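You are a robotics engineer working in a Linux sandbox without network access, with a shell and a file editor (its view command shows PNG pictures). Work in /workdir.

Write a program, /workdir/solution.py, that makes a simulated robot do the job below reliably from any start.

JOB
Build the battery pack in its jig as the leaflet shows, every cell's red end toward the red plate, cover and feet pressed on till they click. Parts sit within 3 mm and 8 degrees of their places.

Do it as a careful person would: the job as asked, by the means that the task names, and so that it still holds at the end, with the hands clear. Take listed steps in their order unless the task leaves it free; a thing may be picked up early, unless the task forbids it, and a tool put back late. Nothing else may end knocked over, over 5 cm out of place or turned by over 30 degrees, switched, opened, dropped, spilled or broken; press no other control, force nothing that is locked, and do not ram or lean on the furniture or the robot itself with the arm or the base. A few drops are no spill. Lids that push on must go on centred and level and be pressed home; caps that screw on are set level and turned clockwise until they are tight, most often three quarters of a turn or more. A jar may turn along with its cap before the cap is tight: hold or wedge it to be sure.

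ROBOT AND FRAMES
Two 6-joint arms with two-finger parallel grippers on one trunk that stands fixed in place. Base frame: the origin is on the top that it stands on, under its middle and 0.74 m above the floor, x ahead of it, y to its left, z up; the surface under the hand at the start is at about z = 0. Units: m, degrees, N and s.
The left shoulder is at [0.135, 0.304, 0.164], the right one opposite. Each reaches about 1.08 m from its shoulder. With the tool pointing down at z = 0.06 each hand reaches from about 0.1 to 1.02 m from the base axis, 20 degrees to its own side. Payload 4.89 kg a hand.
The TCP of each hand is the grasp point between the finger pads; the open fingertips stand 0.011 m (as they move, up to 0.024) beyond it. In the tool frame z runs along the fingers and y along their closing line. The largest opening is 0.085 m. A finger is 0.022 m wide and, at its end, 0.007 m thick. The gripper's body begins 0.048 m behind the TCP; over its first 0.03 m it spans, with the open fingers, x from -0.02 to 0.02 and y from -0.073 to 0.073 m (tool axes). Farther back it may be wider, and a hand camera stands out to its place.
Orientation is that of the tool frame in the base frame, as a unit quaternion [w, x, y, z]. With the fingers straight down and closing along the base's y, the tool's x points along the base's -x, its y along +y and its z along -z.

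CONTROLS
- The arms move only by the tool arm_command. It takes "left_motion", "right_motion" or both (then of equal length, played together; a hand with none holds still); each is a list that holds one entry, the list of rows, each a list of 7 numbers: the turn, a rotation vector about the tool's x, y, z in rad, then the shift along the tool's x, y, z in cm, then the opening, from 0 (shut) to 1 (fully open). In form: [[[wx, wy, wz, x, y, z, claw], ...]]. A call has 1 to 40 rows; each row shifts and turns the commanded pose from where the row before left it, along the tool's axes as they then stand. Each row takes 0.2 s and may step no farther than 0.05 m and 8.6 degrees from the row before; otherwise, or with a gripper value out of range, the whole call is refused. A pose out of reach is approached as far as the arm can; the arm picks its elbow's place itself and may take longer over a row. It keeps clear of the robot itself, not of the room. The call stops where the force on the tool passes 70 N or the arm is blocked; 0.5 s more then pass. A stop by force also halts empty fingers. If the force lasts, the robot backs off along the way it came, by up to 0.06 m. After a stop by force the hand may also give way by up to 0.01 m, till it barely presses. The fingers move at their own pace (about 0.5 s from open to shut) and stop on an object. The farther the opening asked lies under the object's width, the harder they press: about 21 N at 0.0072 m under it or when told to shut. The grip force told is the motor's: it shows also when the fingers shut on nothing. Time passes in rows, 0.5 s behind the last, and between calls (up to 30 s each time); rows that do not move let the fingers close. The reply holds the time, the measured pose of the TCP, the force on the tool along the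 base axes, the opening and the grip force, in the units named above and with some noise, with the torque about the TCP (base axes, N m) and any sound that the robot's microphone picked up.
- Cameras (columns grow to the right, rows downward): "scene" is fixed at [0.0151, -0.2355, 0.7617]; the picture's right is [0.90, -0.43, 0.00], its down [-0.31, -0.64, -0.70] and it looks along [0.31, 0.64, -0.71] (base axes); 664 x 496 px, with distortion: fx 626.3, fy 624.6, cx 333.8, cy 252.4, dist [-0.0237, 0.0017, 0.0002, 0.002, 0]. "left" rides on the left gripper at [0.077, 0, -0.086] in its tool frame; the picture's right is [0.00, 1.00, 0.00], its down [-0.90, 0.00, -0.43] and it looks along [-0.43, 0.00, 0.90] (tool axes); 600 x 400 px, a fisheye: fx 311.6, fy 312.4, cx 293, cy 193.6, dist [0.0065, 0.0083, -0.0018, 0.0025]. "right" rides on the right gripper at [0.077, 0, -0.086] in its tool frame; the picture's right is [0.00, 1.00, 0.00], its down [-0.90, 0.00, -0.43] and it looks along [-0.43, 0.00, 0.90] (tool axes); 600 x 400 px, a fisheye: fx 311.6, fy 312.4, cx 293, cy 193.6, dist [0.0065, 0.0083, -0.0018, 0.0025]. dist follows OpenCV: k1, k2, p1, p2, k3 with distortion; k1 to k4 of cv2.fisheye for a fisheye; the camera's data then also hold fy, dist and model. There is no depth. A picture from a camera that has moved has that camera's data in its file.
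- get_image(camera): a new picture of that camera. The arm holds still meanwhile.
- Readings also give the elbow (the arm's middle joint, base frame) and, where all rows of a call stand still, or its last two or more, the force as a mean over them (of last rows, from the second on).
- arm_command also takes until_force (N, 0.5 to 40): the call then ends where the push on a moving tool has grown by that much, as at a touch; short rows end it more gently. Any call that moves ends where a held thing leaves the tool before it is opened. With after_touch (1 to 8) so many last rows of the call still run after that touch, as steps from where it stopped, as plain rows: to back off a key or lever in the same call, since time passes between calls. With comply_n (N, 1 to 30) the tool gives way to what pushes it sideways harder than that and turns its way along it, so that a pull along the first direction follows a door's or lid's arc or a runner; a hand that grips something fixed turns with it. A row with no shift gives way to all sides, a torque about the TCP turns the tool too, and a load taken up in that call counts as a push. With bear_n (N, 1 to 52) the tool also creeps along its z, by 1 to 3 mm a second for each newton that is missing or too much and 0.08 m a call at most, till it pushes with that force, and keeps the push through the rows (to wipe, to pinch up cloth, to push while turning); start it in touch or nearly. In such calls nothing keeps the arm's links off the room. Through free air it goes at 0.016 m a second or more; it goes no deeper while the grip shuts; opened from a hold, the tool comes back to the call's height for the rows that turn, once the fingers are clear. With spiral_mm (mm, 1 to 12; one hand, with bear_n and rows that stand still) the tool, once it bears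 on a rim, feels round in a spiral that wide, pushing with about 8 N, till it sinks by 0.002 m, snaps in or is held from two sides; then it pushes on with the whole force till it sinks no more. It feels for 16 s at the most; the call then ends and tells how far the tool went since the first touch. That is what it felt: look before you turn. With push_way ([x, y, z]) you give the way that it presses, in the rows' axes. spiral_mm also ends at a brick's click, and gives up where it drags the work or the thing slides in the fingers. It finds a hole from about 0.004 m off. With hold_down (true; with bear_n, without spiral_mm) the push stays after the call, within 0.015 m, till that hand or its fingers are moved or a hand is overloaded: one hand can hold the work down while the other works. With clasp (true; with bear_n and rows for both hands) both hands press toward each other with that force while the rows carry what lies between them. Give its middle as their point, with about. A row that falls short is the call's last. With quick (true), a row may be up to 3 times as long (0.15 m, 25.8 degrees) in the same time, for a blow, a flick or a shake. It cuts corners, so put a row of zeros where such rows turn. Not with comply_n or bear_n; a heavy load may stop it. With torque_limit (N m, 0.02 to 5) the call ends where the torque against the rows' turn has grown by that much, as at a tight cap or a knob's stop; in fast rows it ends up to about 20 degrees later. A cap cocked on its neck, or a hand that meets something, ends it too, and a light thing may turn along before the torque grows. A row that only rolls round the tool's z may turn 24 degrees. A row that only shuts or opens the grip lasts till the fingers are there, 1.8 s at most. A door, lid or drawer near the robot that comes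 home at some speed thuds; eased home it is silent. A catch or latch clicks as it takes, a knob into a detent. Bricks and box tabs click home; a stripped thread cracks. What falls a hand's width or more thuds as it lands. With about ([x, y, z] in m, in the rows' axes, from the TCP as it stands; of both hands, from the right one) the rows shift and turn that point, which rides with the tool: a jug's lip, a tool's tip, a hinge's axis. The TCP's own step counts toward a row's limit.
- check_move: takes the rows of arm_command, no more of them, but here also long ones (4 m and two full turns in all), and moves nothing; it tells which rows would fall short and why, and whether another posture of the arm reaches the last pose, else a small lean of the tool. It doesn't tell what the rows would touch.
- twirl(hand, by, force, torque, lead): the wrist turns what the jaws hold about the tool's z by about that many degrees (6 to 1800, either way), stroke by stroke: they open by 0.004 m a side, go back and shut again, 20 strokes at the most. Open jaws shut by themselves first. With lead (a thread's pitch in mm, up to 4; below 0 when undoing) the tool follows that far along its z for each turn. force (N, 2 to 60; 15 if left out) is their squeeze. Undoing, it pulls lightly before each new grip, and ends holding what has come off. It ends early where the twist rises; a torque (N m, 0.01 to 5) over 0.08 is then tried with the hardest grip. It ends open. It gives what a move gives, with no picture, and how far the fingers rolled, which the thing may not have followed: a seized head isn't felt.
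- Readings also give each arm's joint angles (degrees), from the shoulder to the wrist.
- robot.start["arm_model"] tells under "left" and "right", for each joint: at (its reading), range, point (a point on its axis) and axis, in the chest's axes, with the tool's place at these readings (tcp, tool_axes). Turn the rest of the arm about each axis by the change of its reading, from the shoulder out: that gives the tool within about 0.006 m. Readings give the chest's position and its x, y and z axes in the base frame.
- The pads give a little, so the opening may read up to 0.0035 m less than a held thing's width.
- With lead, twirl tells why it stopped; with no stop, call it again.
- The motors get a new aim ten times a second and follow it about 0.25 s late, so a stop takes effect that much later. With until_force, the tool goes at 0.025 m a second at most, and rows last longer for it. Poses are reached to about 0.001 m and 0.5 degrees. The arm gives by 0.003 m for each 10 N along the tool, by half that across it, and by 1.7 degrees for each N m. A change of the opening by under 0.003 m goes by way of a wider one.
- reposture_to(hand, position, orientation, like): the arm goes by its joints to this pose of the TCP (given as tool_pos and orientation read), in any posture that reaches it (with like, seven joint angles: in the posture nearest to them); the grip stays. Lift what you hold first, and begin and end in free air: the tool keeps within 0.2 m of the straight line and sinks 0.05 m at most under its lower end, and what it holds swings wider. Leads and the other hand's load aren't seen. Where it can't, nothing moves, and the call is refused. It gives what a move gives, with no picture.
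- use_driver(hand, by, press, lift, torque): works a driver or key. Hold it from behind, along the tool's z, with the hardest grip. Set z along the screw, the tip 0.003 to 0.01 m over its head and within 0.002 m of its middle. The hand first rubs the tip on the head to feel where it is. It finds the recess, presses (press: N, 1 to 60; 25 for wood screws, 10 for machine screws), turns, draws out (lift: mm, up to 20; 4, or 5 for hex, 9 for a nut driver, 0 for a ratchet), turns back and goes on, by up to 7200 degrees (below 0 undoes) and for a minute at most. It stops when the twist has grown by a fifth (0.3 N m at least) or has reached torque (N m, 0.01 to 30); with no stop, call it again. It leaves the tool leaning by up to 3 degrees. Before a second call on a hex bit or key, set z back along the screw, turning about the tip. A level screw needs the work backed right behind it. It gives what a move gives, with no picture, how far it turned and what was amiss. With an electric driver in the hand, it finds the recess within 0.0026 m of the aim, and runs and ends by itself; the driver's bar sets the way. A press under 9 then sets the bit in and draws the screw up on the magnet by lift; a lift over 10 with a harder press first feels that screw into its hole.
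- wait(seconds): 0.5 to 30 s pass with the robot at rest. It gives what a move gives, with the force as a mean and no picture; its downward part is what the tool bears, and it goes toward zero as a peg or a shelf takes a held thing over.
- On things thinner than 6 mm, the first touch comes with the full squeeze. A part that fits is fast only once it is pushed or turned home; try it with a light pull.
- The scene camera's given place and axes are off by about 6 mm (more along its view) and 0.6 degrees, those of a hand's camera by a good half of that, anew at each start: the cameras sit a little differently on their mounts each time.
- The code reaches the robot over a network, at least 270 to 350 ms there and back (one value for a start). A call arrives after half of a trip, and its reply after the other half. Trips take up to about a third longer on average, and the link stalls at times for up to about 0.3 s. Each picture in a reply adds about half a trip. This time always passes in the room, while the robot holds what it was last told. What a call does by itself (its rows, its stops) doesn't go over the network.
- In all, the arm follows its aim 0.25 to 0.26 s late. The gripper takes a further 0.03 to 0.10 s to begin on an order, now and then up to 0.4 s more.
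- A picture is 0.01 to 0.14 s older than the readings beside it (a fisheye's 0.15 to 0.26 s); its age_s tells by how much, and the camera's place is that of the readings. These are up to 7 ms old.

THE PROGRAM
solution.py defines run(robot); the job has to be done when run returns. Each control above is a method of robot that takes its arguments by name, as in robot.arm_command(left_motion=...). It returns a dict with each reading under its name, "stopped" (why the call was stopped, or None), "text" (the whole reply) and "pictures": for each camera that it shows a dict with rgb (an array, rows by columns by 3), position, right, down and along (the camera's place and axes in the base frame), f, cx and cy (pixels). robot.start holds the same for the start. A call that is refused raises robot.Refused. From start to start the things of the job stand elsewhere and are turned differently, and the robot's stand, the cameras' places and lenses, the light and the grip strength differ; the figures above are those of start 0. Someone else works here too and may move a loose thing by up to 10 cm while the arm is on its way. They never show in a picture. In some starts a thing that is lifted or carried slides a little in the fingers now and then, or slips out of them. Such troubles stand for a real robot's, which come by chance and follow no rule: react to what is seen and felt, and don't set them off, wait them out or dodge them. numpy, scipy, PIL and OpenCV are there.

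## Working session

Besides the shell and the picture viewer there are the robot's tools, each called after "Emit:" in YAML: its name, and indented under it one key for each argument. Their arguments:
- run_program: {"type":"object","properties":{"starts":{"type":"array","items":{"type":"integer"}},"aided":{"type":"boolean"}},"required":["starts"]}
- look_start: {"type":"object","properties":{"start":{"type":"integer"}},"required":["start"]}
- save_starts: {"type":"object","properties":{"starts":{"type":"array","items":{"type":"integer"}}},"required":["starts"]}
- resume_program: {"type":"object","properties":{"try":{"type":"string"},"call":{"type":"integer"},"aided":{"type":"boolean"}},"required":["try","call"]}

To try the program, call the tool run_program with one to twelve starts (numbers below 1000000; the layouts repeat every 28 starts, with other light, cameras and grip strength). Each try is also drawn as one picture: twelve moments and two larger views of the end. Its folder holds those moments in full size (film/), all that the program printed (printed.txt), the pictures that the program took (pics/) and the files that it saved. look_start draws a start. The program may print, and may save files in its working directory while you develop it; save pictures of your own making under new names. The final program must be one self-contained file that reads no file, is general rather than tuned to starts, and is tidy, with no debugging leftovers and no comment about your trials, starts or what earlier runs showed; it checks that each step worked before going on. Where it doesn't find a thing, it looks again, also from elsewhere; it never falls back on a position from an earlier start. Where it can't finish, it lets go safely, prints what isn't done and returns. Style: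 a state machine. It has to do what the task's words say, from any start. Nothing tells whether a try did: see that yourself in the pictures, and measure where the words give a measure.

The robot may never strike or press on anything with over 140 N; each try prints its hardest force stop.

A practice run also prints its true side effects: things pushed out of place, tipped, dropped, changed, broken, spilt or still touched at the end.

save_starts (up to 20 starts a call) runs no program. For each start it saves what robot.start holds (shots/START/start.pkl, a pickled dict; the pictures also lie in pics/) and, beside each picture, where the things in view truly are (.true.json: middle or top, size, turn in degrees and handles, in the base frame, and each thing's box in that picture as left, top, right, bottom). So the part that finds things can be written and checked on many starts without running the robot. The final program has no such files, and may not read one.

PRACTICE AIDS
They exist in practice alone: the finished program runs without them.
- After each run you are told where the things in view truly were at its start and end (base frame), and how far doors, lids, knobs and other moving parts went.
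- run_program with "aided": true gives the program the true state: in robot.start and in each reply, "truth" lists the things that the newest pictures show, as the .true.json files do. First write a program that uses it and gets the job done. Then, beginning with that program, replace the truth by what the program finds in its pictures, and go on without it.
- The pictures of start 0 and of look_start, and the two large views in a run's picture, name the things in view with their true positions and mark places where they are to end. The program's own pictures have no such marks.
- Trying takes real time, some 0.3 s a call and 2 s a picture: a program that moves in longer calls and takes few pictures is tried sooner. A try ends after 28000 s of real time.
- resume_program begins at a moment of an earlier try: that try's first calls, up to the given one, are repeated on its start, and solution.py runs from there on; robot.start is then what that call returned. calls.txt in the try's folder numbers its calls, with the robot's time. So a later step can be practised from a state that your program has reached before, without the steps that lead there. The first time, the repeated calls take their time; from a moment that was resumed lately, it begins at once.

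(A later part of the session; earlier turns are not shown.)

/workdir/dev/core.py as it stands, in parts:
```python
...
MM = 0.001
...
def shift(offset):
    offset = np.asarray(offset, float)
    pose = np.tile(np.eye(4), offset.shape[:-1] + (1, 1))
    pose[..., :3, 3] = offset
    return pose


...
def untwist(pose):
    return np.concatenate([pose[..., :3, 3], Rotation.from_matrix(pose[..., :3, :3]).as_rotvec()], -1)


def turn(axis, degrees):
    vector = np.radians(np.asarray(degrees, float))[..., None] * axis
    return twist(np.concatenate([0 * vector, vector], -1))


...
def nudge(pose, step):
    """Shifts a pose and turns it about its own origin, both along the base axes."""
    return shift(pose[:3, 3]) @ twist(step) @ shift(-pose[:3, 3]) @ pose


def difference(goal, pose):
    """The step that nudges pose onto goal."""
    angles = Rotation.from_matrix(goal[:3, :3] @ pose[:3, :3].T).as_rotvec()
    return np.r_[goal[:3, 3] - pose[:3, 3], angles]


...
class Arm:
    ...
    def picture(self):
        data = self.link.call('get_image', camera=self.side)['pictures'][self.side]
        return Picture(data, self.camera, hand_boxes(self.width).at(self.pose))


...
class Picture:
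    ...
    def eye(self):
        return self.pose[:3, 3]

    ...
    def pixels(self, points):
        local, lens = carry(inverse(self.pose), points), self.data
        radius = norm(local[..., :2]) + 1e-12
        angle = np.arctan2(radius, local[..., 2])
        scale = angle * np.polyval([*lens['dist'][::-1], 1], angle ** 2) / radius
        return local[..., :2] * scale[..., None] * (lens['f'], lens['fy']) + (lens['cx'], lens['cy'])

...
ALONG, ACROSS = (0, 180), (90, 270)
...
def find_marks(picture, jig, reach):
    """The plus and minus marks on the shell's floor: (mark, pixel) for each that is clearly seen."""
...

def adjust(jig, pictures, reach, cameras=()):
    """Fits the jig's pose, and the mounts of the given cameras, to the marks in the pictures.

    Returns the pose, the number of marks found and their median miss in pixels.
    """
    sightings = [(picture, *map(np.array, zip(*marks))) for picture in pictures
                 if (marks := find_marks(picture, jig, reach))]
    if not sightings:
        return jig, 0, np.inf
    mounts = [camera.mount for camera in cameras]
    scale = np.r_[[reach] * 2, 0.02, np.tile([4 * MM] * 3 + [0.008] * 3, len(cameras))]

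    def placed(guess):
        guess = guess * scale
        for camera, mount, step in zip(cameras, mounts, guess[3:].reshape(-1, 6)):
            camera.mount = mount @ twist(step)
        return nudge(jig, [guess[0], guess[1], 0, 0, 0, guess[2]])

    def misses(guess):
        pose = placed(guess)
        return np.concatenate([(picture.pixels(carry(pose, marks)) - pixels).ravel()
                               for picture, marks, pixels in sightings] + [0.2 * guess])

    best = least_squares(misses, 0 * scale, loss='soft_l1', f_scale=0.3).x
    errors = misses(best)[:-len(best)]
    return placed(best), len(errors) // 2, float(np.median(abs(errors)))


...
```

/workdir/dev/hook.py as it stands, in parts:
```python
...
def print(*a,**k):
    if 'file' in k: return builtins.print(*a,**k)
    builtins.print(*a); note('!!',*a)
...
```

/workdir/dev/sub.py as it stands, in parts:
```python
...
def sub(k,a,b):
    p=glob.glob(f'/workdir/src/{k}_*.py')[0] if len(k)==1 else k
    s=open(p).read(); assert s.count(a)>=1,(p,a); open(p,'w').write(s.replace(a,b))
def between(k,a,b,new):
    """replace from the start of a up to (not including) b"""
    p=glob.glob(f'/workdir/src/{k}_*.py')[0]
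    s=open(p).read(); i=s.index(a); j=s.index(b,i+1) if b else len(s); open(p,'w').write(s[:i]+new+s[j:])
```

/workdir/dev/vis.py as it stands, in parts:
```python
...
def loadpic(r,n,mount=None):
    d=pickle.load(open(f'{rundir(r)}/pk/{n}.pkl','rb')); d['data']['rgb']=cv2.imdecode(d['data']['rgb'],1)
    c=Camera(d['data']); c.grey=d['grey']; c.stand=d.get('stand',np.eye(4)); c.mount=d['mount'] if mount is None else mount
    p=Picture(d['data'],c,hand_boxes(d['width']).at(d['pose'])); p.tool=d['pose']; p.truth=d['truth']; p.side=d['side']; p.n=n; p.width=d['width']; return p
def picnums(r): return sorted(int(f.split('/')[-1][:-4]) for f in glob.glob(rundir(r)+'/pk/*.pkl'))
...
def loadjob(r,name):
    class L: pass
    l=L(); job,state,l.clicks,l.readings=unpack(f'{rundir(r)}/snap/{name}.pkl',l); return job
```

```bash
cd /workdir; cat src/g_job.py
```

```text
# ---------------------------------------------------------------- the job

class State(Enum):
    FIND_JIG = auto()
    CALIBRATE = auto()
    SEARCH = auto()
    PLAN = auto()
    DISLODGE = auto()
    APPROACH = auto()
    GRASP = auto()
    CARRY = auto()
    HAND_OVER = auto()
    SET_DOWN = auto()
    INSERT = auto()
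    PRESS = auto()
    CHECK = auto()
    RECOVER = auto()
    FINISH = auto()
    DONE = auto()


# Where to try next, in millimetres across and along a part, when it lands on the rim of its seat.
FEELERS = ((0, 0), (0, 0), (0.8, 0), (-0.8, 0), (0, 1), (0, -1), (1.4, 0.8), (-1.4, -0.8), (1.4, -0.8), (-1.4, 0.8))
# The points of the jig, and the distances, from which each camera is calibrated.
CALIBRATION_VIEWS = ((0, 0.08, 0.18), (0.03, 0, 0.22), (0, -0.08, 0.18), (-0.02, 0.04, 0.17), (0.02, -0.05, 0.2))
MOST_SETBACKS = 12
MOST_LOOKS = 20


class Job:
    """The state machine: each state is a method that returns the next state, or raises Trouble."""

    def __init__(self, robot):
        self.link = Link(robot)
        self.arms = [Arm(self.link, side) for side in ('left', 'right')]
        self.planner, self.bench = Planner(self.arms), Bench()
        self.calibrated = False
        self.pictures = []      # taken since anything on the bench was last moved
        self.lead = None        # where the part that is looked for was last
        self.doubted = None     # the last part that did not look right from the hand over it
        self.part = None
        self.hold = None        # how the part is, or is about to be, held
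        self.goals = []         # what the part is being carried to: the next hold, the seat or (None) the bench
        self.setbacks = 0       # since the last part was seated
        self.clicks = 0         # heard until then

    def run(self, state=State.FIND_JIG):
        while state is not State.DONE:
            state = self.step(state)

    def step(self, state):
        try:
            return getattr(self, state.name.lower())()
        except Exception as trouble:
            print(f'{state.name}: {trouble}')
            note('' if isinstance(trouble, Trouble) else traceback.format_exc())
            self.setbacks += 1
            return (getattr(trouble, 'then', None) or State.RECOVER) if self.setbacks < MOST_SETBACKS else State.FINISH

    @property
    def seat(self):
        return next((seat for seat in self.bench.seats if seat.part is None), None)

    # -- moving and looking

    def move(self, arm, joints, onward=()):
        """Takes the arm to the joints through free air, if it could also go on through onward. Tells whether it went."""
        for poses in islice(self.planner.routes(arm, joints), 4):
            if arm.reaches([*poses, *onward]):
                arm.follow(poses)
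                return True
        return False

    def park(self, arm):
        if abs(arm.joints - PARKED[arm.side]).max() > 5 and not self.move(arm, np.array(PARKED[arm.side], float)):
            raise Trouble(f'the {arm.side} arm finds no way aside')

    def travel(self, arm, pose, *onward):
        """Moves the tool to the pose, with the other arm out of the way. What proves out of reach is remembered."""
        if self.planner.other(arm).load is None:
            self.park(self.planner.other(arm))
        self.arm = arm
        went = self.move(arm, arm.linkage.joints(pose), onward)
        if not went:
            self.planner.mishaps[arm].append(onward[0] if onward else pose)
        return went

    def rise(self, arm):
        """Lifts the hand and its load, gently at first, until they are clear of all that is on the bench."""
        opening = max(arm.opening, arm.width)
        hand = hand_boxes(opening)
        height = self.planner.clear_height - (hand if arm.load is None else hand + arm.load).at(arm.aim).corners()[:, 2].min()
        if height > 0:
            way = difference(self.planner.lifted(arm, arm.aim[None], height, opening)[0], arm.aim)[:3]
            heights = np.unique(np.cumsum(np.minimum(np.arange(3, 20), 10) * MM).clip(0, height))
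            arm.follow(shift(heights[:, None] / height * way) @ arm.aim, rest=0)

    def look(self, target, distance, arms=None, unlike=()):
        """A picture of the target, if one can be had."""
        for arm in arms or (self.arm, self.planner.other(self.arm)):
            for pose in self.planner.viewpoints(arm, target, distance, unlike):
                arm.opening = WIDEST
                if self.travel(arm, pose):
                    return [arm.picture()]
        return []

    # -- gripping and pressing

    def holding(self, hold):
        return -3.5 * MM < hold.arm.width - hold.pinch.width * MM < 1.5 * MM

    def confirm(self, hold):
        if not self.holding(hold):
            raise Trouble(f'the {self.part.kind.name} is not between the fingers')

    def take(self, hold, pose):
        """Brings the open fingers round the part at the pose, for a flat one down to what it lies on, and shuts them."""
        arm, tool = hold.arm, pose @ hold.grip
        arm.slide(tool @ shift(-0.015 * Z), step=0.01, rest=1)
        goal = tool
        if arm.feel(tool, 6, 0.005):
            short = -(inverse(tool) @ arm.pose)[2, 3]
            if short > 2 * MM:
                self.planner.mishaps[arm].append(tool)
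                raise Trouble('the fingers met something')
            goal = tool @ shift(-(short + MM) * Z)
        arm.settle(goal, goal, (1, 0.5, 1, 1, 1, 1))
        if norm(difference(arm.pose, goal)[:3]) > 4 * MM:
            self.planner.mishaps[arm].append(tool)
            raise Trouble(f'the {arm.side} hand does not get to the {self.part.kind.name}')
        if hold.pinch.faces is ON_SIDE and hold.pinch.depth <= 5:
            arm.feel(raised(goal, -1.5 * MM), 2, 0.5 * MM)
        # The fingers centre and square the part; it keeps its place only in the plane of the pads.
        hold.grip = hold.grip @ twist(untwist(inverse(tool) @ arm.pose) * (1, 0, 1, 0, 1, 0))
        arm.set_opening(0)
        if not self.holding(hold):
            self.planner.mishaps[arm].append(tool)
        self.confirm(hold)
        arm.load = self.part.kind.box.at(inverse(hold.grip))

    def let_go(self):
        hold, self.hold = self.hold, None
        hold.arm.load = None
        hold.arm.set_opening(max(hold.arm.width, hold.pinch.width * MM) + 4 * MM)
        self.rise(hold.arm)

    def touch(self, point, force):
        """Sets the shut fingertips on the point with the force. Returns how far over it they stopped."""
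        things = self.bench.things(but=self.part)
        for arm in (self.arm, self.planner.other(self.arm)):
            for tool in self.planner.touches(arm, point, things):
                arm.opening = 0
                if self.travel(arm, raised(tool, max(self.planner.clear_height - point[2], 0.015)), tool):
                    arm.slide(raised(tool, 0.013), step=0.006, rest=0)
                    arm.feel(raised(tool, -0.006), force, 0.002)
                    return difference(arm.pose, tool)[2]
        raise Trouble(f'the {self.part.kind.name} cannot be reached with the fingertips')

    def draw(self, way, depth):
        """Draws the fingertips along the way, bearing down by depth on what they touch."""
        steps = np.linspace(0, way, int(norm(way) / MM) + 1)
        self.arm.play(shift(steps - depth * Z) @ self.arm.aim, free=False)

    def push(self, point, force, middle=None):
        """Presses on the point. Given the part's middle, draws an end that stands high off the rib it has caught on."""
        height = self.touch(point, force)
        if middle is not None and height > 3 * MM:
            self.draw(5 * MM * unit((middle - point) * (1, 1, 0)), 4 * MM)
        self.rise(self.arm)
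        note('   push %.1f' % (height * 1000), 'clicks', self.link.clicks)
        return height

    # -- states

    def find_jig(self):
        """Finds the jig in the first pictures or, failing that, in a sweep over the bench."""
        first = [arm.first_picture for arm in self.arms]
        sweep = (picture for y in (0.2, 0.4, 0, 0.3, -0.2) for picture in self.look(np.array([0.3, y, 0]), 0.33))
        for picture in chain([] if self.setbacks else first, sweep):
            jig, score = spot_jig(picture)
            jig, marks, _ = max((adjust(jig @ turn(Z, yaw), [picture], 5 * MM) for yaw in ALONG), key=lambda way: way[1])
            if score > 0.3 and marks >= 3:
                self.bench.jig = jig
                self.planner.furnish(jig)
                return State.CALIBRATE
        raise Trouble('the jig was not found')

    def calibrate(self):
        """Measures on the shell's marks how each camera sits, and makes the two arms agree about the jig."""
        jig, jigs, self.pictures = self.bench.jig, [], []
        for arm in self.arms:
            arm.camera.mount, pictures = np.eye(4), []
            for x, y, distance in CALIBRATION_VIEWS:
                pictures += self.look(carry(jig, (x, y, 0)), distance, [arm], pictures)
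            for reach, cameras in ((10, []), (10, []), (8, [arm.camera]), (3, [arm.camera])):
                jig, marks, miss = adjust(jig, pictures, reach * MM, cameras)
            note('calibrated', arm.side, len(pictures), marks, round(miss, 2), (untwist(arm.camera.mount) * 1000).round(1), (untwist(jig) * 1000).round(1))
            if marks < 25 or miss > 0.7 or norm(untwist(arm.camera.mount)[3:]) > np.radians(2.5):
                raise Trouble(f'the {arm.side} camera does not see the marks in the shell well enough')
            grid = sheet(jig, *BENCH, 0, 0.01)
            arm.camera.grey *= np.median(np.vstack([picture.colours(grid)[picture.shows(grid)] for picture in pictures]), 0)
            jigs.append(jig)
            self.pictures += pictures
        discord = difference(jigs[1], jigs[0])
        if norm(discord[:3]) > 5 * MM or norm(discord[3:]) > np.radians(1.5):
            raise Trouble('the two cameras disagree about the jig')
        self.bench.jig = nudge(jigs[0], discord / 2)
        self.planner.furnish(self.bench.jig)
        for arm, jig in zip(self.arms, jigs):
            arm.camera.stand = self.bench.jig @ inverse(jig)
            arm.aim = arm.camera.stand @ arm.aim
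        self.calibrated = True
        return State.SEARCH

    def search(self):
        """Looks at the lead from three sides, then wherever the bench is least known, until nothing is missing."""
        bench, lead = self.bench, self.lead
        grid = sheet(bench.jig, *bench.stretch(*filter(bench.missing, KINDS)), 0.01, 0.02)
        likely = (self.planner.room.distance(grid) > 0) * (1 if lead is None else np.exp(-norm(grid - lead) / 0.15))
        tried = np.zeros(grid.shape[:2])
        for looks in range(1, MOST_LOOKS + 1):
            views = tried + sum(picture.shows(grid) & (norm(grid - picture.eye) < 0.36) for picture in self.pictures)
            need = cv2.GaussianBlur(0.4 ** views * likely, (0, 0), 3, borderType=cv2.BORDER_CONSTANT)
            need += sum(np.exp(-norm(grid - hint) / 0.02) for hint in bench.hints) * 0.2 ** tried
            near = lead is not None and looks <= 3
            target = lead if near else grid[np.unravel_index(need.argmax(), need.shape)]
            tried += norm(grid - target) < 0.05
            near = near or any(norm(target - hint) < 0.03 for hint in bench.hints)
            self.pictures += self.look(target, 0.2 if near else 0.26, unlike=self.pictures[-2 if near else -1:])
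            if looks >= (6 if lead is None else 3) and self.pictures:
                bench.survey(self.pictures, caution=np.interp(looks, (3, 8), (0.2, 0)))
                if not any(map(bench.missing, KINDS)):
                    break
        note('searched', looks, [(kind.name, bench.missing(kind)) for kind in KINDS if bench.missing(kind)])
        self.pictures, self.lead, bench.hints = [], None, []
        return State.PLAN

    def plan(self):
        """Chooses the next part and its way: straight to the seat, from hand to hand, or first to a better place."""
        seat, bench, planner = self.seat, self.bench, self.planner
        if seat is None:
            return State.FINISH
        kind, targets = seat.kind, bench.targets(seat.kind)
        planner.clear_height = max(bench.things().corners()[:, 2].max() + 0.012, 0.045)
        occupant = bench.occupant(seat)
        if seat.presses < 2 and (occupant or kind in bench.upset and bench.missing(kind)):
            self.part = occupant or Part(kind, bench.jig @ seat.pose)
            return State.PRESS
        seat.presses = 0
        waiting = [bench.occupant(other) for other in bench.seats if other.part is None]
        parts = [occupant] if occupant else [part for part in bench.loose(kind) if part not in waiting]
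        if not parts:
            bench.upset.add(kind)
            raise Trouble(f'the {seat.name} was not found')
        for group in ([part for part in parts if part.fallen], [part for part in parts if not part.fallen]):
            ways = [(part, hold) for part in group for hold in planner.carries(part, targets, bench.things(but=part), kind.drop)]
            ways += [(part, *holds) for part in group if (not ways or part.pose[2, 2] < 0.5)
                     and (holds := planner.relay(part, targets, bench.things(but=part)))]
            if ways:
                return self.set_out(*min(ways, key=lambda way: way[1].cost + 1.5 * (way[1].arm is not self.arm)), seat)
            for part in group:
                if hold := self.to_clearing(part):
                    return self.set_out(part, hold, None)
        for part in bench.neighbours(parts[0]):
            if hold := self.to_clearing(part):
                return self.set_out(part, hold, None)
        self.part = parts[0]
        raise Trouble(f'no grip takes the {kind.name} to its seat', then=State.DISLODGE)

    def set_out(self, part, hold, *goals):
        self.part, self.hold, self.goals = part, hold, list(goals)
        return State.APPROACH

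    def to_clearing(self, part):
        """A hold that takes the part to a free place from which it could go on to its seat or, if it lies, be stood up."""
        kind, planner, bench = part.kind, self.planner, self.bench
        things, targets, clearings = bench.things(but=part), bench.targets(kind), bench.clearings(part)
        for places in clearings:
            for hold in planner.carries(part, planner.handy(kind, places), things, LONGEST_DROP)[:12]:
                moved = Part(kind, hold.target)
                if (planner.carries(moved, targets, things, kind.drop) or planner.relay(moved, targets, things)
                        or moved.pose[2, 2] < 0.5 and planner.carries(moved, clearings[0], things, LONGEST_DROP)):
                    return hold
        return None

    def dislodge(self):
        """Draws the part, by its top, to where a grip might fit it; it is then looked for anew."""
        part, things = self.part, self.bench.things(but=self.part)
        axes = part.pose[:3, :3]
        up = axes[:, abs(axes[2]).argmax()]

        def promise(way):
            moved = Part(part.kind, shift(way) @ part.pose)
            fits = any(len(self.planner.picks(arm, pinch, moved, things)[0])
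                       for arm, pinch in product(self.arms, part.kind.pinches))
            return min(moved.core.gap(things), 0) + 3 * MM * fits

        ways = unit(np.cross(up, turn(Z, np.arange(0, 360, 45) + 20 * self.setbacks)[:, :3, 0]))
        way = max((*ways * 0.008, *ways * 0.016), key=promise)
        note('  dislodge', (way * 1000).round(), promise(way))
        self.touch(part.pose[:3, 3] + Z * min(part.kind.half / (abs(axes[2]) + 1e-9)), 3)
        self.draw(way, MM)
        self.rise(self.arm)
        return State.RECOVER

    def approach(self):
        """Hovers over the part and makes sure that it is still there, unless a new search has just confirmed that."""
        hold, part = self.hold, self.part
        arm, pick = hold.arm, part.pose @ hold.grip
        arm.set_opening(hold.pinch.opening)
        note(self.seat.name, arm.side, 'pinch', part.kind.pinches.index(hold.pinch), 'cost %.1f drop %.1f' % (hold.cost, hold.drop * 1000), [type(g).__name__ for g in self.goals])
        if not self.travel(arm, pick @ shift(-HOVER * Z), pick, *self.planner.lifted(arm, pick[None], 0.04, arm.opening)):
            return State.PLAN
        match = fit(part.kind, part.pose, [arm.picture()], part.kind.sliding, self.bench.things(but=part))
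        note('  hover', (difference(match.pose, part.pose) * 1000).round(1)[[0, 1, 5]], round(match.seen, 2), round(match.found, 2), true_near(self, match.pose))
        if match.found > 0.5 and Part(part.kind, match.pose).apart(part) < 3.5 * MM:
            part.pose = match.pose
        elif self.doubted is None or self.doubted.apart(part) > 2 * MM:
            self.doubted = part
            self.bench.phantoms.append(part)
            raise Trouble(f'the {part.kind.name} is not where it was seen')
        self.doubted = None
        return State.GRASP

    def grasp(self):
        self.take(self.hold, self.part.pose)
        self.rise(self.hold.arm)
        self.confirm(self.hold)
        return State.CARRY

    def carry(self):
        """Takes the part over its next goal."""
        hold, goal = self.hold, self.goals[0]
        place = hold.target @ hold.grip
        above = raised(place, max(self.planner.clear_height - self.part.kind.underside(hold.target), 0))
        if not self.travel(hold.arm, above, place):
            raise Trouble(f'the {hold.arm.side} arm cannot take the {self.part.kind.name} there')
        self.confirm(hold)
        return State.SET_DOWN if goal is None else State.INSERT if goal is self.seat else State.HAND_OVER

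    def hand_over(self):
        giver, taker = self.hold, self.goals[0]
        pose = giver.arm.pose @ inverse(giver.grip)
        taker.arm.opening = taker.pinch.opening
        if not self.travel(taker.arm, pose @ taker.grip @ shift(-1.5 * HOVER * Z), pose @ taker.grip):
            raise Trouble(f'the {taker.arm.side} hand cannot reach the other')
        self.confirm(giver)
        idle = taker
        try:
            self.take(taker, pose)
            self.hold, self.goals, idle = taker, self.goals[1:], giver
        finally:
            idle.arm.load = None
            idle.arm.set_opening(idle.pinch.opening)
            idle.arm.slide(idle.arm.aim @ shift(-1.5 * HOVER * Z), step=0.006)
        self.confirm(taker)
        return State.CARRY

    def set_down(self):
        """Stands the part on the bench, to be found and taken anew."""
        hold = self.hold
        place = raised(hold.target @ hold.grip, hold.drop)
        hold.arm.slide(raised(place, 0.01), step=0.01)
        hold.arm.feel(place if hold.drop else raised(place, -2 * MM), 3, 0.002)
        self.let_go()
        self.bench.forget(self.part)
        self.lead, self.part = hold.target[:3, 3], None
        self.setbacks += 1
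        return State.SEARCH

    def insert(self):
        """Looks once more at the shell and at the part in the fingers, then feels the part into its seat."""
        hold, seat = self.hold, self.seat
        arm, kind = hold.arm, seat.kind
        picture, held = arm.picture(), arm.pose @ inverse(hold.grip)
        match = fit(kind, held, [picture], looseness(arm.pose, (2, 0.3, 1.5), (0.3, 5, 0.5)))
        slid = difference(match.pose, held)
        unslid = fit(kind, held, [picture], looseness(arm.pose, (0.5, 0.3, 0.5), (0.3, 0.7, 0.5)))
        if match.seen > 0.25 and match.found > max(0.6, unslid.found + 0.15) and (norm(slid[:3]) > 3.5 * MM or norm(slid[3:]) > np.radians(6)):
            hold.grip = inverse(match.pose) @ arm.pose
        jig, marks, _ = adjust(self.bench.jig, [picture], 2 * MM)
        target = shift(0.7 * (marks >= 3) * difference(jig @ seat.pose, hold.target)[:3]) @ hold.target
        note('  w', arm.width, 'in hand', (untwist(inverse(arm.pose) @ match.pose @ inverse(held) @ arm.pose) * 1000).round(1), round(match.seen, 2), round(match.found, 2), round(unslid.found, 2), 'jig', marks, (difference(target, hold.target)[:2] * 1000).round(1), true_near(self, held))
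        place = target @ hold.grip
        height = seat.rim + 1.5 * MM - kind.underside(target)
        arm.slide(raised(place, height), step=0.01)
        arm.settle(raised(place, height), target, np.maximum(kind.slack, (0.5, 0.5, 0, 0, 0, 0)))
        for across, along in FEELERS:
            aside = shift(target[:3, :2] @ (across * MM, along * MM)) @ place
            arm.slide(raised(aside, height), step=0.002, rest=0)
            arm.feel(raised(aside, hold.drop or -3 * MM), 8, 0.001)
            self.confirm(hold)
            height = difference(arm.pose, place)[2] + 1.5 * MM
            note('  feel', round(hold.drop * 1000, 1), (difference(arm.pose, place)[:3] * 1000).round(1), 'clicks', self.link.clicks)
            if height < hold.drop + 3 * MM:
                break
        if height > hold.drop + 4.5 * MM:
            raise Trouble(f'the {seat.name} does not go in')
        if kind is CELL:
            arm.settle(raised(place, hold.drop), target, kind.slack)
        self.part.pose = target
        self.let_go()
        return State.PRESS

    def press(self):
        """Presses the part home, at its ends too if it stands proud, and tells by touch that it is there."""
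        seat, kind = self.seat, self.seat.kind
        seat.presses += 1
        middle, *ends = carry(self.bench.jig @ seat.pose, kind.thumbs * kind.half)
        force = 20 if kind.snaps else 6
        height = self.push(middle, force)
        for firmer in (1.5, 2):
            if height > 1.5 * MM or kind.snaps and height > -2.5 * MM and self.link.clicks == self.clicks:
                for end in ends:
                    self.push(end, firmer * force, None if kind.snaps else middle)
                height = self.push(middle, firmer * force)
        if height < -2.2 * MM and self.part not in self.bench.parts:
            seat.presses, self.part = 2, None
            return State.PLAN
        if abs(height) > 2.2 * MM:
            raise Trouble(f'the {seat.name} ' + ('stands proud' if height > 0 else 'is not in its seat'))
        if kind is FOOT and self.link.clicks == self.clicks:
            self.bench.forget(self.part)
            self.doubted = Part(FOOT, self.bench.jig @ seat.pose @ INVERTED[0], fallen=True)
            self.bench.parts.append(self.doubted)
            self.part = None
            raise Trouble(f'the {seat.name} does not click and may be upside down', then=State.PLAN)
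        if kind.snaps and self.link.clicks == self.clicks:
            print(f'the {seat.name} is down, but no click was heard')
        return State.CHECK

    def check(self):
        """Looks at the seated part, from up to three sides. A foot does not stand out, and its click has to do."""
        seat, arm, pictures = self.seat, self.arm, []
        while seat.kind is not FOOT:
            if pictures:
                pictures += self.look((self.bench.jig @ seat.pose)[:3, 3], 0.17, unlike=pictures) or pictures[-1:]
            else:
                arm.opening = 0.03
                arm.slide(raised(arm.aim, 0.015))
                pictures = [arm.picture()]
            if self.bench.looks_seated(seat, self.part, pictures):
                break
            if len(pictures) == 3:
                raise Trouble(f'the {seat.name} does not look right in its seat')
        self.bench.fill(seat, self.part)
        self.part, self.setbacks, self.clicks = None, 0, self.link.clicks
        return State.PLAN

    def recover(self):
        """Sets down what is still held, or else withdraws and looks for the part anew."""
        if not self.calibrated:
            return State.FIND_JIG
        hold, part = self.hold, self.part
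        if part is not None:
            self.lead = part.pose[:3, 3]
        if hold and hold.arm.load is not None and self.holding(hold):
            self.rise(hold.arm)
            things = self.bench.things(but=part)
            for places in self.bench.clearings(part):
                ways = self.planner.placings(hold.arm, hold.pinch, hold.grip[None], 0, part, places, things, LONGEST_DROP)
                if way := min(ways, key=lambda way: way.cost, default=None):
                    self.hold, self.goals = way, [None]
                    return State.CARRY
        self.stand_down()
        if part is not None:
            self.bench.forget(part)
        self.part = None
        return State.SEARCH

    def stand_down(self):
        """Lowers a held part until it rests on something, lets go, and lifts both hands clear."""
        if self.hold:
            arm = self.hold.arm
            if arm.load is not None:
                self.lead = (arm.pose @ inverse(self.hold.grip))[:3, 3] * (1, 1, 0) + 0.01 * Z
                if self.holding(self.hold):
                    arm.feel(raised(arm.aim, -arm.load.at(arm.aim).corners()[:, 2].min()), 4, 0.004)
            self.let_go()
        for arm in self.arms:
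            self.rise(arm)

    def finish(self):
        for step in (self.stand_down, *(partial(self.park, arm) for arm in self.arms)):
            try:
                step()
            except Exception as trouble:
                print(f'FINISH: {trouble}')
        undone = [seat.name for seat in self.bench.seats if seat.part is None]
        print(f'Not done: {", ".join(undone)}.' if undone else 'The battery pack is built.')
        return State.DONE


def run(robot):
    Job(robot).run()
```

```bash
cd /workdir; cat dev/build.py dev/hook.py dev/snap.py dev/x.py dev/drop.py dev/q3.py dev/re1.py dev/sub.py dev/show.sh
```

```text
import sys,glob,re
parts=sorted(glob.glob('/workdir/src/[a-z]_*.py'))
src=''.join(open(p).read() for p in parts)
open('/workdir/dev/core.py','w').write(src)
if sys.argv[1:]: out=src+''.join('\n\n'+open('/workdir/dev/'+p.split('/')[-1]).read() for p in sys.argv[1:])
else:
    out=''.join(l for l in src.splitlines(True) if not re.match(r'\s*(if [^:]*: )?note\(',l))
    assert 'note(' not in out and 'true_near' not in out
compile(out,'solution.py','exec')
open('/workdir/solution.py','w').write(out.rstrip()+'\n')
# ---- dev hook
import time, sys, builtins, traceback
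np.set_printoptions(suppress=True, linewidth=200)
_out=open('out.txt','w')
def note(*a): builtins.print(*a,file=_out,flush=True)
def print(*a,**k):
    if 'file' in k: return builtins.print(*a,**k)
    builtins.print(*a); note('!!',*a)
class Spy:
    def __init__(s, robot): s.r=robot; s.start=robot.start; s.Refused=robot.Refused; s.n=0; s.log=open('log.txt','w'); s.truth=robot.start.get('truth')
    def __getattr__(s, name):
        def f(**kw):
            s.n+=1
            rep=getattr(s.r,name)(**kw)
            if 'truth' in rep: s.truth=rep['truth']
            opt={k:(v if 'motion' not in k else len(v[0])) for k,v in kw.items()}
            h='left' if 'left_motion' in kw else 'right'
            if f'{h}_tool_pos' in rep:
                extra=[l for l in rep['text'].split('\n') if not l.startswith(('left','right','time','chest'))]
                print(s.n,name,opt,'t',rep['time'],'pos',rep[h+'_tool_pos'],'F',rep[h+'_contact_force'],'w',rep[h+'_gripper_width'],rep[h+'_gripper_force'],rep['stopped'],extra,file=s.log,flush=True)
            else: print(s.n,name,opt,rep['text'][:200].replace('\n',' ') if name!='get_image' else '',file=s.log,flush=True)
            return rep
        return f
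_picture=Arm.picture
def _pic(self):
    p=_picture(self); os.makedirs('pk',exist_ok=True)
    d=dict(p.data); d['rgb']=cv2.imencode('.png',d['rgb'])[1]
    pickle.dump(dict(data=d,side=self.side,pose=self.pose,width=self.width,mount=self.camera.mount,stand=self.camera.stand,grey=self.camera.grey,truth=self.link.robot.truth),open(f'pk/{self.link.robot.n}.pkl','wb'))
    return p
Arm.picture=_pic
_step=Job.step
def _st(self,state):
    spy=self.link.robot
    print('==',spy.n,state.name,self.seat and self.seat.name,'cpu %.0f'%time.process_time(),file=spy.log,flush=True)
    os.makedirs('snap',exist_ok=True)
    Packer(open(f'snap/{spy.n}_{state.name}.pkl','wb')).dump((self,state.name,self.link.clicks,{k:v for k,v in self.link.readings.items() if k!='pictures'}))
    if state.name in globals().get('STOP',()): return State.DONE
    if 'meddle' in globals():
        state=meddle(self,state) or state
        if state is State.DONE: return state
    return _step(self,state)
Job.step=_st
def true_near(job,pose,reach=0.02):
    T=[t for t in (job.link.robot.truth or []) if norm(np.array(t['centre'])-pose[:3,3])<reach and 'shell' not in t['name']]
    return [(t['name'][:8],(np.array(t['centre'])*1000-pose[:3,3]*1000).round().astype(int).tolist(),t['tilt'],t['yaw']) for t in T]
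def run(robot):
    spy=Spy(robot); res=globals().get('RESUME')
    if res:
        link=Link(spy); job,state,link.clicks,_=unpack(res,link); state=State[state]
        spy.n=int(os.path.basename(res).split('_')[0])
    else: job,state=Job(spy),State.FIND_JIG
    job.run(state)
import pickle, os, io
class Packer(pickle.Pickler):
    def persistent_id(s,o):
        if isinstance(o,type) and globals().get(o.__name__) is o and o.__module__==Job.__module__: return ('class',o.__name__)
        if isinstance(o,Kind): return ('kind',KINDS.index(o))
        if isinstance(o,Pinch): return next(('pinch',i,k.pinches.index(o)) for i,k in enumerate(KINDS) if o in k.pinches)
        if isinstance(o,Link): return ('link',)
        if isinstance(o,Picture): return ('none',)
class Unpacker(pickle.Unpickler):
    def persistent_load(s,p):
        return globals()[p[1]] if p[0]=='class' else KINDS[p[1]] if p[0]=='kind' else KINDS[p[1]].pinches[p[2]] if p[0]=='pinch' else s.link if p[0]=='link' else None
def unpack(path,link=None):
    u=Unpacker(open(path,'rb')); u.link=link; job,state,clicks,readings=u.load(); job.pictures=[]; return job,state,clicks,readings
_r=np.random.default_rng(); _t={}
TIMES=lambda seat:_t.setdefault(seat.name,int(_r.random()<(0.5 if 'plate' in seat.name or 'cell' in seat.name else 0.7)))
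GIVE_UP=8
LIFT=0.3
# practice harness: opens the fingers once per part, to exercise the recovery
_rng=np.random.default_rng(globals().get('SEED',int(time.time())%100000)); _count={}; _armed=[None]; _state=[None]; _noway=[0]
_fill=Bench.fill
def _fl(self,seat,part):
    note('SEATED',seat.name,true_near(_job[0],self.jig@seat.pose,0.008)); _noway[0]=0; return _fill(self,seat,part)
Bench.fill=_fl; _job=[None]
def meddle(job,state):
    if _job[0] is None and job.bench.jig is not None: pass
    _job[0]=job; last=_state[0]; _state[0]=state; seat=job.seat
    if state is State.SEARCH and job.setbacks>=globals().get('GIVE_UP',7) or state is State.PLAN and last is State.SEARCH and any(map(job.bench.missing,KINDS)):
        print('HARNESS gives up',seat.name); return State.DONE
    if state is State.GRASP and job.goals[-1:]==[seat] and _count.get(seat.name,0)<TIMES(seat):
        _count[seat.name]=_count.get(seat.name,0)+1; _armed[0]=State.GRASP if _rng.random()<globals().get('LIFT',0.4) else State.CARRY
        job.setbacks=0
    if state is State.PLAN and job.link.robot.truth and _state[1:]:
        _state.pop(); name=_state.pop()
        note('  FOUND',[(p.pose[:3,3].round(3).tolist(),round(float(np.degrees(np.arccos(p.pose[2,2].clip(-1,1))))),round(float(np.degrees(np.arctan2(p.pose[1,2],p.pose[0,2])))),true_near(job,p.pose,0.012)) for p in job.bench.parts if p.kind.name==name and p.fallen])
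    if state is State.SEARCH and job.bench.upset and not _state[1:]: _state.extend([list(job.bench.upset)[0].name,0])
_follow=Arm.follow
def _fol(self,poses,rest=2):
    if self.load is None or _armed[0] is not _state[0]: return _follow(self,poses,rest)
    poses=(list(poses)+[poses[-1]]*rest)[:36]
    k=len(poses)-1 if _armed[0] is State.GRASP else int(_rng.integers(0,len(poses)-1)); _armed[0]=None
    note('DROP',_state[0].name,k,len(poses),poses[k][:3,3].round(3))
    poses=(poses+[poses[-1]]*3)[:k+3]; rows=self.rows(poses); c=float(np.interp(self.width+0.008,*CLAW_WIDTHS))
    for r in rows[k:]: r[6]=c
    rep=self.link.call('arm_command',**{f'{self.side}_motion':[rows]}); self.aim=self.pose if rep['stopped'] else poses[-1]
    self.play([self.aim],2,free=False)
    raise Trouble('harness drop')
Arm.follow=_fol
from vis import *
import os
rng=np.random.default_rng(0)
for d in sorted(glob.glob('/workdir/runs/03[45]*')):
    r=os.path.basename(d).replace('_start','_')
    m=marks(r,'SEARCH')[0][0]; J0=loadjob(r,'0_CALIBRATE').bench.jig
    T=shift([0.24,0.22 if J0[1,3]<0.3 else 0.42,0]); out=[]
    for trial in range(3):
        a=rng.uniform(0,6.28); jig=J0 if trial==0 else nudge(T,[0.011*np.cos(a),0.011*np.sin(a),0,0,0,rng.normal()*0.02])
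        for side in ('left','right'):
            P=[p for p in (loadpic(r,n,np.eye(4)) for n in picnums(r) if n<=m) if p.side==side]
            for p in P: p.camera=P[0].camera
            for reach,c in ((10,[]),(10,[]),(8,[P[0].camera]),(3,[P[0].camera])): jig,k,miss=adjust(jig,P,reach*MM,c)
            out.append((k,round(float(norm(difference(jig,T)[:3])*1000),1)))
    print(r,(difference(J0,T)*1000)[[0,1,5]].round(1),out,flush=True)
from vis import *
# re-run the survey and plan of a recorded search: run state-number looks
core.note=lambda *a:print(*a) if a[0].strip()=="cand" else None
for arg in sys.argv[1:]:
    r,name,i,looks=arg.split(':'); m=[n for n,s in marks(r,'SEARCH') if s.startswith(name)][int(i)]
    job=loadjob(r,f'{m}_SEARCH'); b=job.bench; b.bare=0
    P=[loadpic(r,n) for n in [n for n in picnums(r) if n>m][:int(looks)]]; t0=time.time()
    b.survey(P,np.interp(int(looks),(3,8),(0.2,0)))
    print(arg,[(p.kind.name,(p.pose[:3,3]*1000).round().tolist(),round(p.pose[2,2],2)) for p in b.parts if p.fallen],'missing',[k.name for k in KINDS if b.missing(k)],'%.0fs'%(time.time()-t0),end=' ')
    job.seat.presses=2
    try: st=job.plan(); print(st.name,job.part.kind.name,(job.part.pose[:3,3]*1000).round(),job.hold.arm.side,job.part.kind.pinches.index(job.hold.pinch),round(job.hold.cost),[type(g).__name__ for g in job.goals])
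    except Trouble as t: print(t)
import glob
def sub(k,a,b):
    p=glob.glob(f'/workdir/src/{k}_*.py')[0] if len(k)==1 else k
    s=open(p).read(); assert s.count(a)>=1,(p,a); open(p,'w').write(s.replace(a,b))
def between(k,a,b,new):
    """replace from the start of a up to (not including) b"""
    p=glob.glob(f'/workdir/src/{k}_*.py')[0]
    s=open(p).read(); i=s.index(a); j=s.index(b,i+1) if b else len(s); open(p,'w').write(s[:i]+new+s[j:])
#!/bin/bash
grep -v "^   push\|^  w \|^  seated\|^calib\|^  feel\|blackness\|^$\|^Traceback\|^  File\|^    return\|~~~\|^Attrib\|DONE:" /workdir/runs/$1/out.txt | sed 's/np.float64//g' | cut -c1-${2:-180} | uniq | awk '/cand/{c++; if(c>2) next} !/cand/{c=0} {print}'
```

```bash
cd /workdir/dev; cat > e.py <<'EOF'
from sub import *
sub('g',"""            for reach, cameras in ((10, []), (10, []), (8, [arm.camera]), (3, [arm.camera])):
                jig, marks, miss = adjust(jig, pictures, reach * MM, cameras)
""","""            starts = [jig @ shift([x * MM, y * MM, 0]) for x, y in product((0, -9, 9), repeat=2)]
            jig = max((adjust(start, pictures, 6 * MM) for start in starts), key=lambda way: way[1])[0]
            for reach in (8, 3):
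                jig, marks, miss = adjust(jig, pictures, reach * MM, [arm.camera])
""")
sub('/workdir/dev/q3.py',"""            for reach,c in ((10,[]),(10,[]),(8,[P[0].camera]),(3,[P[0].camera])): jig,k,miss=adjust(jig,P,reach*MM,c)
""","""            t0=time.time()
            starts = [jig @ shift([x * MM, y * MM, 0]) for x, y in product((0, -9, 9), repeat=2)]
            jig = max((adjust(start, P, 6 * MM) for start in starts), key=lambda way: way[1])[0]
            for reach in (8, 3):
                jig, k, miss = adjust(jig, P, reach * MM, [P[0].camera])
""")
sub('/workdir/dev/q3.py',"out,flush=True)","out,round(time.time()-t0,1),flush=True)")
EOF
python3 e.py; cd ..; python3 dev/build.py snap.py hook.py; cd dev; time python3 q3.py
```

```text
034_57 [-4.4 -2.5  2.8] [(48, 0.1), (43, 0.7), (48, 0.1), (43, 0.7), (48, 0.1), (43, 0.7)] 1.0
034_60 [ 1.8 -4.1  0.8] [(47, 0.5), (41, 0.7), (47, 0.5), (41, 0.7), (47, 0.5), (41, 0.7)] 0.9
034_65 [-5.4 -2.5  3.1] [(49, 0.3), (43, 0.2), (49, 0.3), (43, 0.2), (49, 0.3), (43, 0.2)] 1.0
034_68 [-0.2 -7.7  1.5] [(48, 0.3), (42, 0.9), (49, 0.3), (42, 0.9), (8, 1.1), (42, 0.9)] 1.0
034_69 [ 2.3  4.5 -0.7] [(45, 0.0), (42, 0.6), (45, 0.0), (42, 0.6), (45, 0.0), (42, 0.6)] 1.1
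034_74 [ 0.3 -1.1  0.4] [(48, 0.2), (41, 0.6), (48, 0.2), (41, 0.6), (48, 0.2), (41, 0.6)] 1.1
034_77 [-0.6 -4.8  4.2] [(50, 0.3), (42, 0.7), (50, 0.3), (42, 0.7), (50, 0.3), (42, 0.7)] 1.2
034_81 [ 1.6 -3.2 -2. ] [(44, 0.3), (41, 0.8), (44, 0.3), (41, 0.8), (44, 0.3), (41, 0.8)] 1.0
035_12 [ 2.8  1.  -0.5] [(53, 0.1), (43, 0.6), (53, 0.1), (43, 0.6), (53, 0.1), (43, 0.6)] 1.2
035_16 [-0.4  6.3  5.2] [(47, 0.4), (41, 1.1), (47, 0.4), (41, 1.1), (47, 0.4), (41, 1.1)] 1.1
035_19 [-2.8  1.5 -7.3] [(49, 0.1), (43, 0.8), (49, 0.1), (43, 0.8), (49, 0.1), (43, 0.8)] 1.1
035_2 [ 1.4 -1.3 -0.8] [(45, 0.4), (44, 0.4), (45, 0.4), (44, 0.4), (45, 0.4), (44, 0.4)] 1.1
035_24 [ 5.4 -8.1  1.7] [(49, 0.5), (39, 0.2), (49, 0.5), (39, 0.2), (49, 0.5), (39, 0.2)] 1.1
035_27 [1.7 2.2 0.6] [(47, 0.1), (42, 0.6), (47, 0.1), (42, 0.6), (47, 0.1), (42, 0.6)] 1.2
035_5 [ 1.1 -0.4  0.1] [(44, 0.1), (42, 0.5), (44, 0.1), (42, 0.5), (44, 0.1), (42, 0.5)] 1.1
035_8 [ 1.7 -5.4  0.2] [(54, 0.1), (41, 0.4), (54, 0.1), (41, 0.4), (54, 0.1), (41, 0.4)] 1.2
real	1m56.854s
user	1m56.784s
sys	0m0.208s
```

```bash
cd /workdir/dev; cat > q4.py <<'EOF'
from vis import *
import os
rng=np.random.default_rng(1)
for r in ('034_68','035_24','034_69'):
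    m=marks(r,'SEARCH')[0][0]; J0=loadjob(r,'0_CALIBRATE').bench.jig
    T=shift([0.24,0.22 if J0[1,3]<0.3 else 0.42,0])
    for trial in range(14):
        a=rng.uniform(0,6.28); jig=nudge(T,[0.011*np.cos(a),0.011*np.sin(a),0,0,0,rng.normal()*0.025]); j0=jig
        P=[p for p in (loadpic(r,n,np.eye(4)) for n in picnums(r) if n<=m) if p.side=='left']
        for p in P: p.camera=P[0].camera
        starts = [jig @ shift([x * MM, y * MM, 0]) for x, y in product((0, -9, 9), repeat=2)]
        ways=[adjust(start, P, 6 * MM) for start in starts]
        jig = max(ways, key=lambda way: way[1])[0]; out=[(difference(jig,T)*1000)[[0,1,5]].round(1).tolist()]
        for reach in (8, 3):
            jig, k, miss = adjust(jig, P, reach * MM, [P[0].camera]); out.append((k,round(miss,2),(difference(jig,T)*1000)[[0,1,5]].round(1).tolist()))
        if k<35 or trial<2: print(r,(difference(j0,T)*1000)[[0,1,5]].round(1),[(w[1],round(w[2],1)) for w in ways],out,(untwist(P[0].camera.mount)*1000).round(1))
EOF
time python3 q4.py
```

```text
034_68 [-11.   -0.8  20.5] [(14, 0.8), (3, 1.4), (4, 0.3), (7, 0.7), (10, 0.2), (2, 0.1), (18, 3.0), (22, 0.6), (8, 0.4)] [[-0.2, -7.1, -0.3], (30, 0.04, [-0.3, -0.2, 2.7]), (49, 0.05, [-0.2, -0.2, 0.9])] [ 7.1  0.6 -3.1  2.7  2.1 -1.5]
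034_68 [  6.8   8.7 -32.6] [(0, inf), (15, 2.3), (0, inf), (7, 0.3), (20, 3.6), (1, 0.0), (4, 0.2), (13, 3.2), (0, inf)] [[-5.2, -1.2, 37.6], (33, 0.07, [-0.2, -0.2, 0.3]), (49, 0.06, [-0.2, -0.2, 0.9])] [ 7.1  0.6 -3.1  2.8  2.1 -1.5]
034_68 [ 7.3  8.2 -7.3] [(0, inf), (10, 0.8), (1, 0.0), (8, 0.4), (23, 3.5), (1, 0.0), (4, 0.2), (12, 3.7), (0, inf)] [[-4.3, -3.7, 40.5], (29, 0.29, [-2.0, -3.1, -17.9]), (32, 0.05, [-0.3, -0.2, 2.6])] [ 6.9 -0.1 -3.3  0.   3.1 -3.2]
034_68 [ 3.2 10.5 -6.4] [(0, inf), (7, 0.6), (1, 0.0), (6, 0.4), (17, 4.3), (0, inf), (3, 0.2), (19, 2.7), (0, inf)] [[9.4, -1.3, -8.1], (18, 0.38, [12.7, -1.7, -28.8]), (16, 0.27, [12.0, -2.3, -12.0])] [-19.9  -1.2  -4.2  -4.3  81.2  12.6]
035_24 [5.9 9.3 5.4] [(8, 0.3), (18, 0.3), (2, 0.1), (8, 0.1), (16, 0.3), (0, inf), (4, 0.1), (8, 0.3), (0, inf)] [[6.4, 0.2, 4.3], (29, 0.07, [0.3, 0.3, 1.2]), (49, 0.1, [0.2, 0.5, -1.3])] [ 2.5 -3.5 -1.1  3.1 11.7  8.1]
035_24 [  8.2   7.3 -27.8] [(8, 0.7), (13, 0.1), (1, 0.0), (11, 1.8), (18, 2.6), (1, 0.0), (4, 0.1), (8, 0.7), (0, inf)] [[-1.5, -3.9, -41.9], (23, 0.05, [-0.0, 0.4, -8.7]), (50, 0.11, [0.2, 0.5, -1.3])] [ 2.5 -3.5 -1.1  2.9 11.4  8.2]
034_69 [ 7.1 -8.4 -0.5] [(5, 0.7), (0, inf), (19, 1.8), (10, 0.9), (0, inf), (40, 2.8), (2, 3.3), (1, 0.0), (8, 1.4)] [[1.0, 0.3, -4.0], (45, 0.07, [-0.0, 0.0, -0.2]), (45, 0.07, [-0.0, 0.0, -0.1])] [-2.5  0.3 -7.5 -0.2  0.6  0.6]
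034_69 [-10.8   1.9  -7.8] [(0, inf), (1, 0.0), (0, inf), (21, 2.7), (8, 1.7), (3, 0.4), (40, 2.7), (14, 1.7), (6, 0.5)] [[1.1, 0.7, -1.0], (45, 0.07, [-0.0, 0.0, -0.2]), (45, 0.07, [-0.0, 0.0, -0.1])] [-2.5  0.3 -7.5 -0.2  0.6  0.6]
real	1m3.809s
user	1m2.616s
sys	0m0.227s
```

```bash
cd /workdir/dev; cat > e.py <<'EOF'
from sub import *
between('d','def adjust(jig, pictures','    mounts = [camera','''def search_marks(picture, jig):
    """The marks in a picture, where the jig or the camera may be off by more than a centimetre."""
    starts = [jig @ shift([x * MM, y * MM, 0]) for x, y in product((0, -10, 10), repeat=2)]
    guesses = [adjust(start, {picture: find_marks(picture, start, 7 * MM)})[0] for start in starts]
    return max((find_marks(picture, guess, 2 * MM) for guess in guesses), key=len)


def adjust(jig, sighted, cameras=(), reach=7 * MM):
    """Fits the jig's pose, which is off by about reach, and the cameras' mounts to the marks sighted in each picture.

    Returns the pose, the number of marks and their median miss in pixels.
    """
    sightings = [(picture, *map(np.array, zip(*marks))) for picture, marks in sighted.items() if marks]
    if not sightings:
        return jig, 0, np.inf
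''')
sub('g',"""            starts = [jig @ shift([x * MM, y * MM, 0]) for x, y in product((0, -9, 9), repeat=2)]
            jig = max((adjust(start, pictures, 6 * MM) for start in starts), key=lambda way: way[1])[0]
            for reach in (8, 3):
                jig, marks, miss = adjust(jig, pictures, reach * MM, [arm.camera])
""","""            jig = adjust(jig, {picture: search_marks(picture, jig) for picture in pictures}, [arm.camera])[0]
            jig, marks, miss = adjust(jig, {picture: find_marks(picture, jig, 3 * MM) for picture in pictures}, [arm.camera])
""")
sub('g',"""            jig, marks, _ = max((adjust(jig @ turn(Z, yaw), [picture], 5 * MM) for yaw in ALONG), key=lambda way: way[1])
""","""            ways = [adjust(way, {picture: find_marks(picture, way, 5 * MM)}) for way in jig @ turn(Z, ALONG)]
            jig, marks, _ = max(ways, key=lambda way: way[1])
""")
sub('g',"adjust(self.bench.jig, [picture], 2 * MM)","adjust(self.bench.jig, {picture: find_marks(picture, self.bench.jig, 2 * MM)}, reach=2 * MM)")
between('/workdir/dev/q3.py' and 'g','XXXX','YYYY','') if 0 else None
s=open('q3.py').read(); i=s.index('            starts ='); j=s.index('            out.append')
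open('q3.py','w').write(s[:i]+"""            jig = adjust(jig, {picture: search_marks(picture, jig) for picture in P}, [P[0].camera])[0]
            jig, k, miss = adjust(jig, {picture: find_marks(picture, jig, 3 * MM) for picture in P}, [P[0].camera])
"""+s[j:].replace('XX',''))
EOF
python3 e.py; cd ..; python3 dev/build.py snap.py hook.py; cd dev; sed -i 's/0.011\*/0.013*/g' q3.py; time python3 q3.py
```

```text
034_57 [-4.4 -2.5  2.8] [(48, 0.1), (43, 0.7), (48, 0.1), (43, 0.7), (48, 0.1), (43, 0.7)] 1.9
034_60 [ 1.8 -4.1  0.8] [(47, 0.5), (41, 0.7), (47, 0.5), (41, 0.7), (47, 0.5), (41, 0.7)] 1.8
034_65 [-5.4 -2.5  3.1] [(49, 0.3), (43, 0.2), (49, 0.3), (43, 0.2), (49, 0.3), (43, 0.2)] 2.0
034_68 [-0.2 -7.7  1.5] [(49, 0.3), (42, 0.9), (49, 0.3), (42, 0.9), (49, 0.3), (42, 0.9)] 2.0
034_69 [ 2.3  4.5 -0.7] [(45, 0.0), (42, 0.6), (46, 0.0), (42, 0.6), (45, 0.0), (42, 0.6)] 1.8
034_74 [ 0.3 -1.1  0.4] [(48, 0.2), (41, 0.6), (48, 0.2), (41, 0.6), (48, 0.2), (41, 0.6)] 1.8
034_77 [-0.6 -4.8  4.2] [(50, 0.3), (42, 0.7), (50, 0.3), (42, 0.7), (50, 0.3), (42, 0.7)] 1.8
034_81 [ 1.6 -3.2 -2. ] [(44, 0.3), (41, 0.8), (44, 0.3), (41, 0.8), (44, 0.3), (41, 0.8)] 1.9
035_12 [ 2.8  1.  -0.5] [(53, 0.1), (43, 0.6), (53, 0.1), (43, 0.6), (53, 0.1), (43, 0.6)] 1.9
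035_16 [-0.4  6.3  5.2] [(47, 0.4), (41, 1.1), (47, 0.4), (41, 1.1), (47, 0.4), (41, 1.1)] 2.0
035_19 [-2.8  1.5 -7.3] [(49, 0.1), (43, 0.8), (49, 0.1), (43, 0.8), (49, 0.1), (43, 0.8)] 1.8
035_2 [ 1.4 -1.3 -0.8] [(45, 0.4), (44, 0.4), (45, 0.4), (44, 0.4), (45, 0.4), (44, 0.4)] 1.9
035_24 [ 5.4 -8.1  1.7] [(49, 0.5), (39, 0.2), (49, 0.5), (39, 0.2), (47, 0.5), (39, 0.2)] 2.0
035_27 [1.7 2.2 0.6] [(47, 0.1), (42, 0.6), (47, 0.1), (42, 0.6), (47, 0.1), (42, 0.6)] 2.4
035_5 [ 1.1 -0.4  0.1] [(44, 0.1), (42, 0.5), (44, 0.1), (42, 0.5), (44, 0.1), (42, 0.5)] 1.9
035_8 [ 1.7 -5.4  0.2] [(54, 0.1), (41, 0.4), (54, 0.1), (41, 0.4), (54, 0.1), (41, 0.4)] 1.9
real	3m23.258s
user	3m17.227s
sys	0m0.374s
```

```bash
cd /workdir; python3 dev/build.py; wc solution.py; awk 'length>130' solution.py | wc -l; python3 -m pyflakes solution.py 2>&1 | head
```

```text
 1854 11720 94550 solution.py
1
python3.13: No module named pyflakes
```

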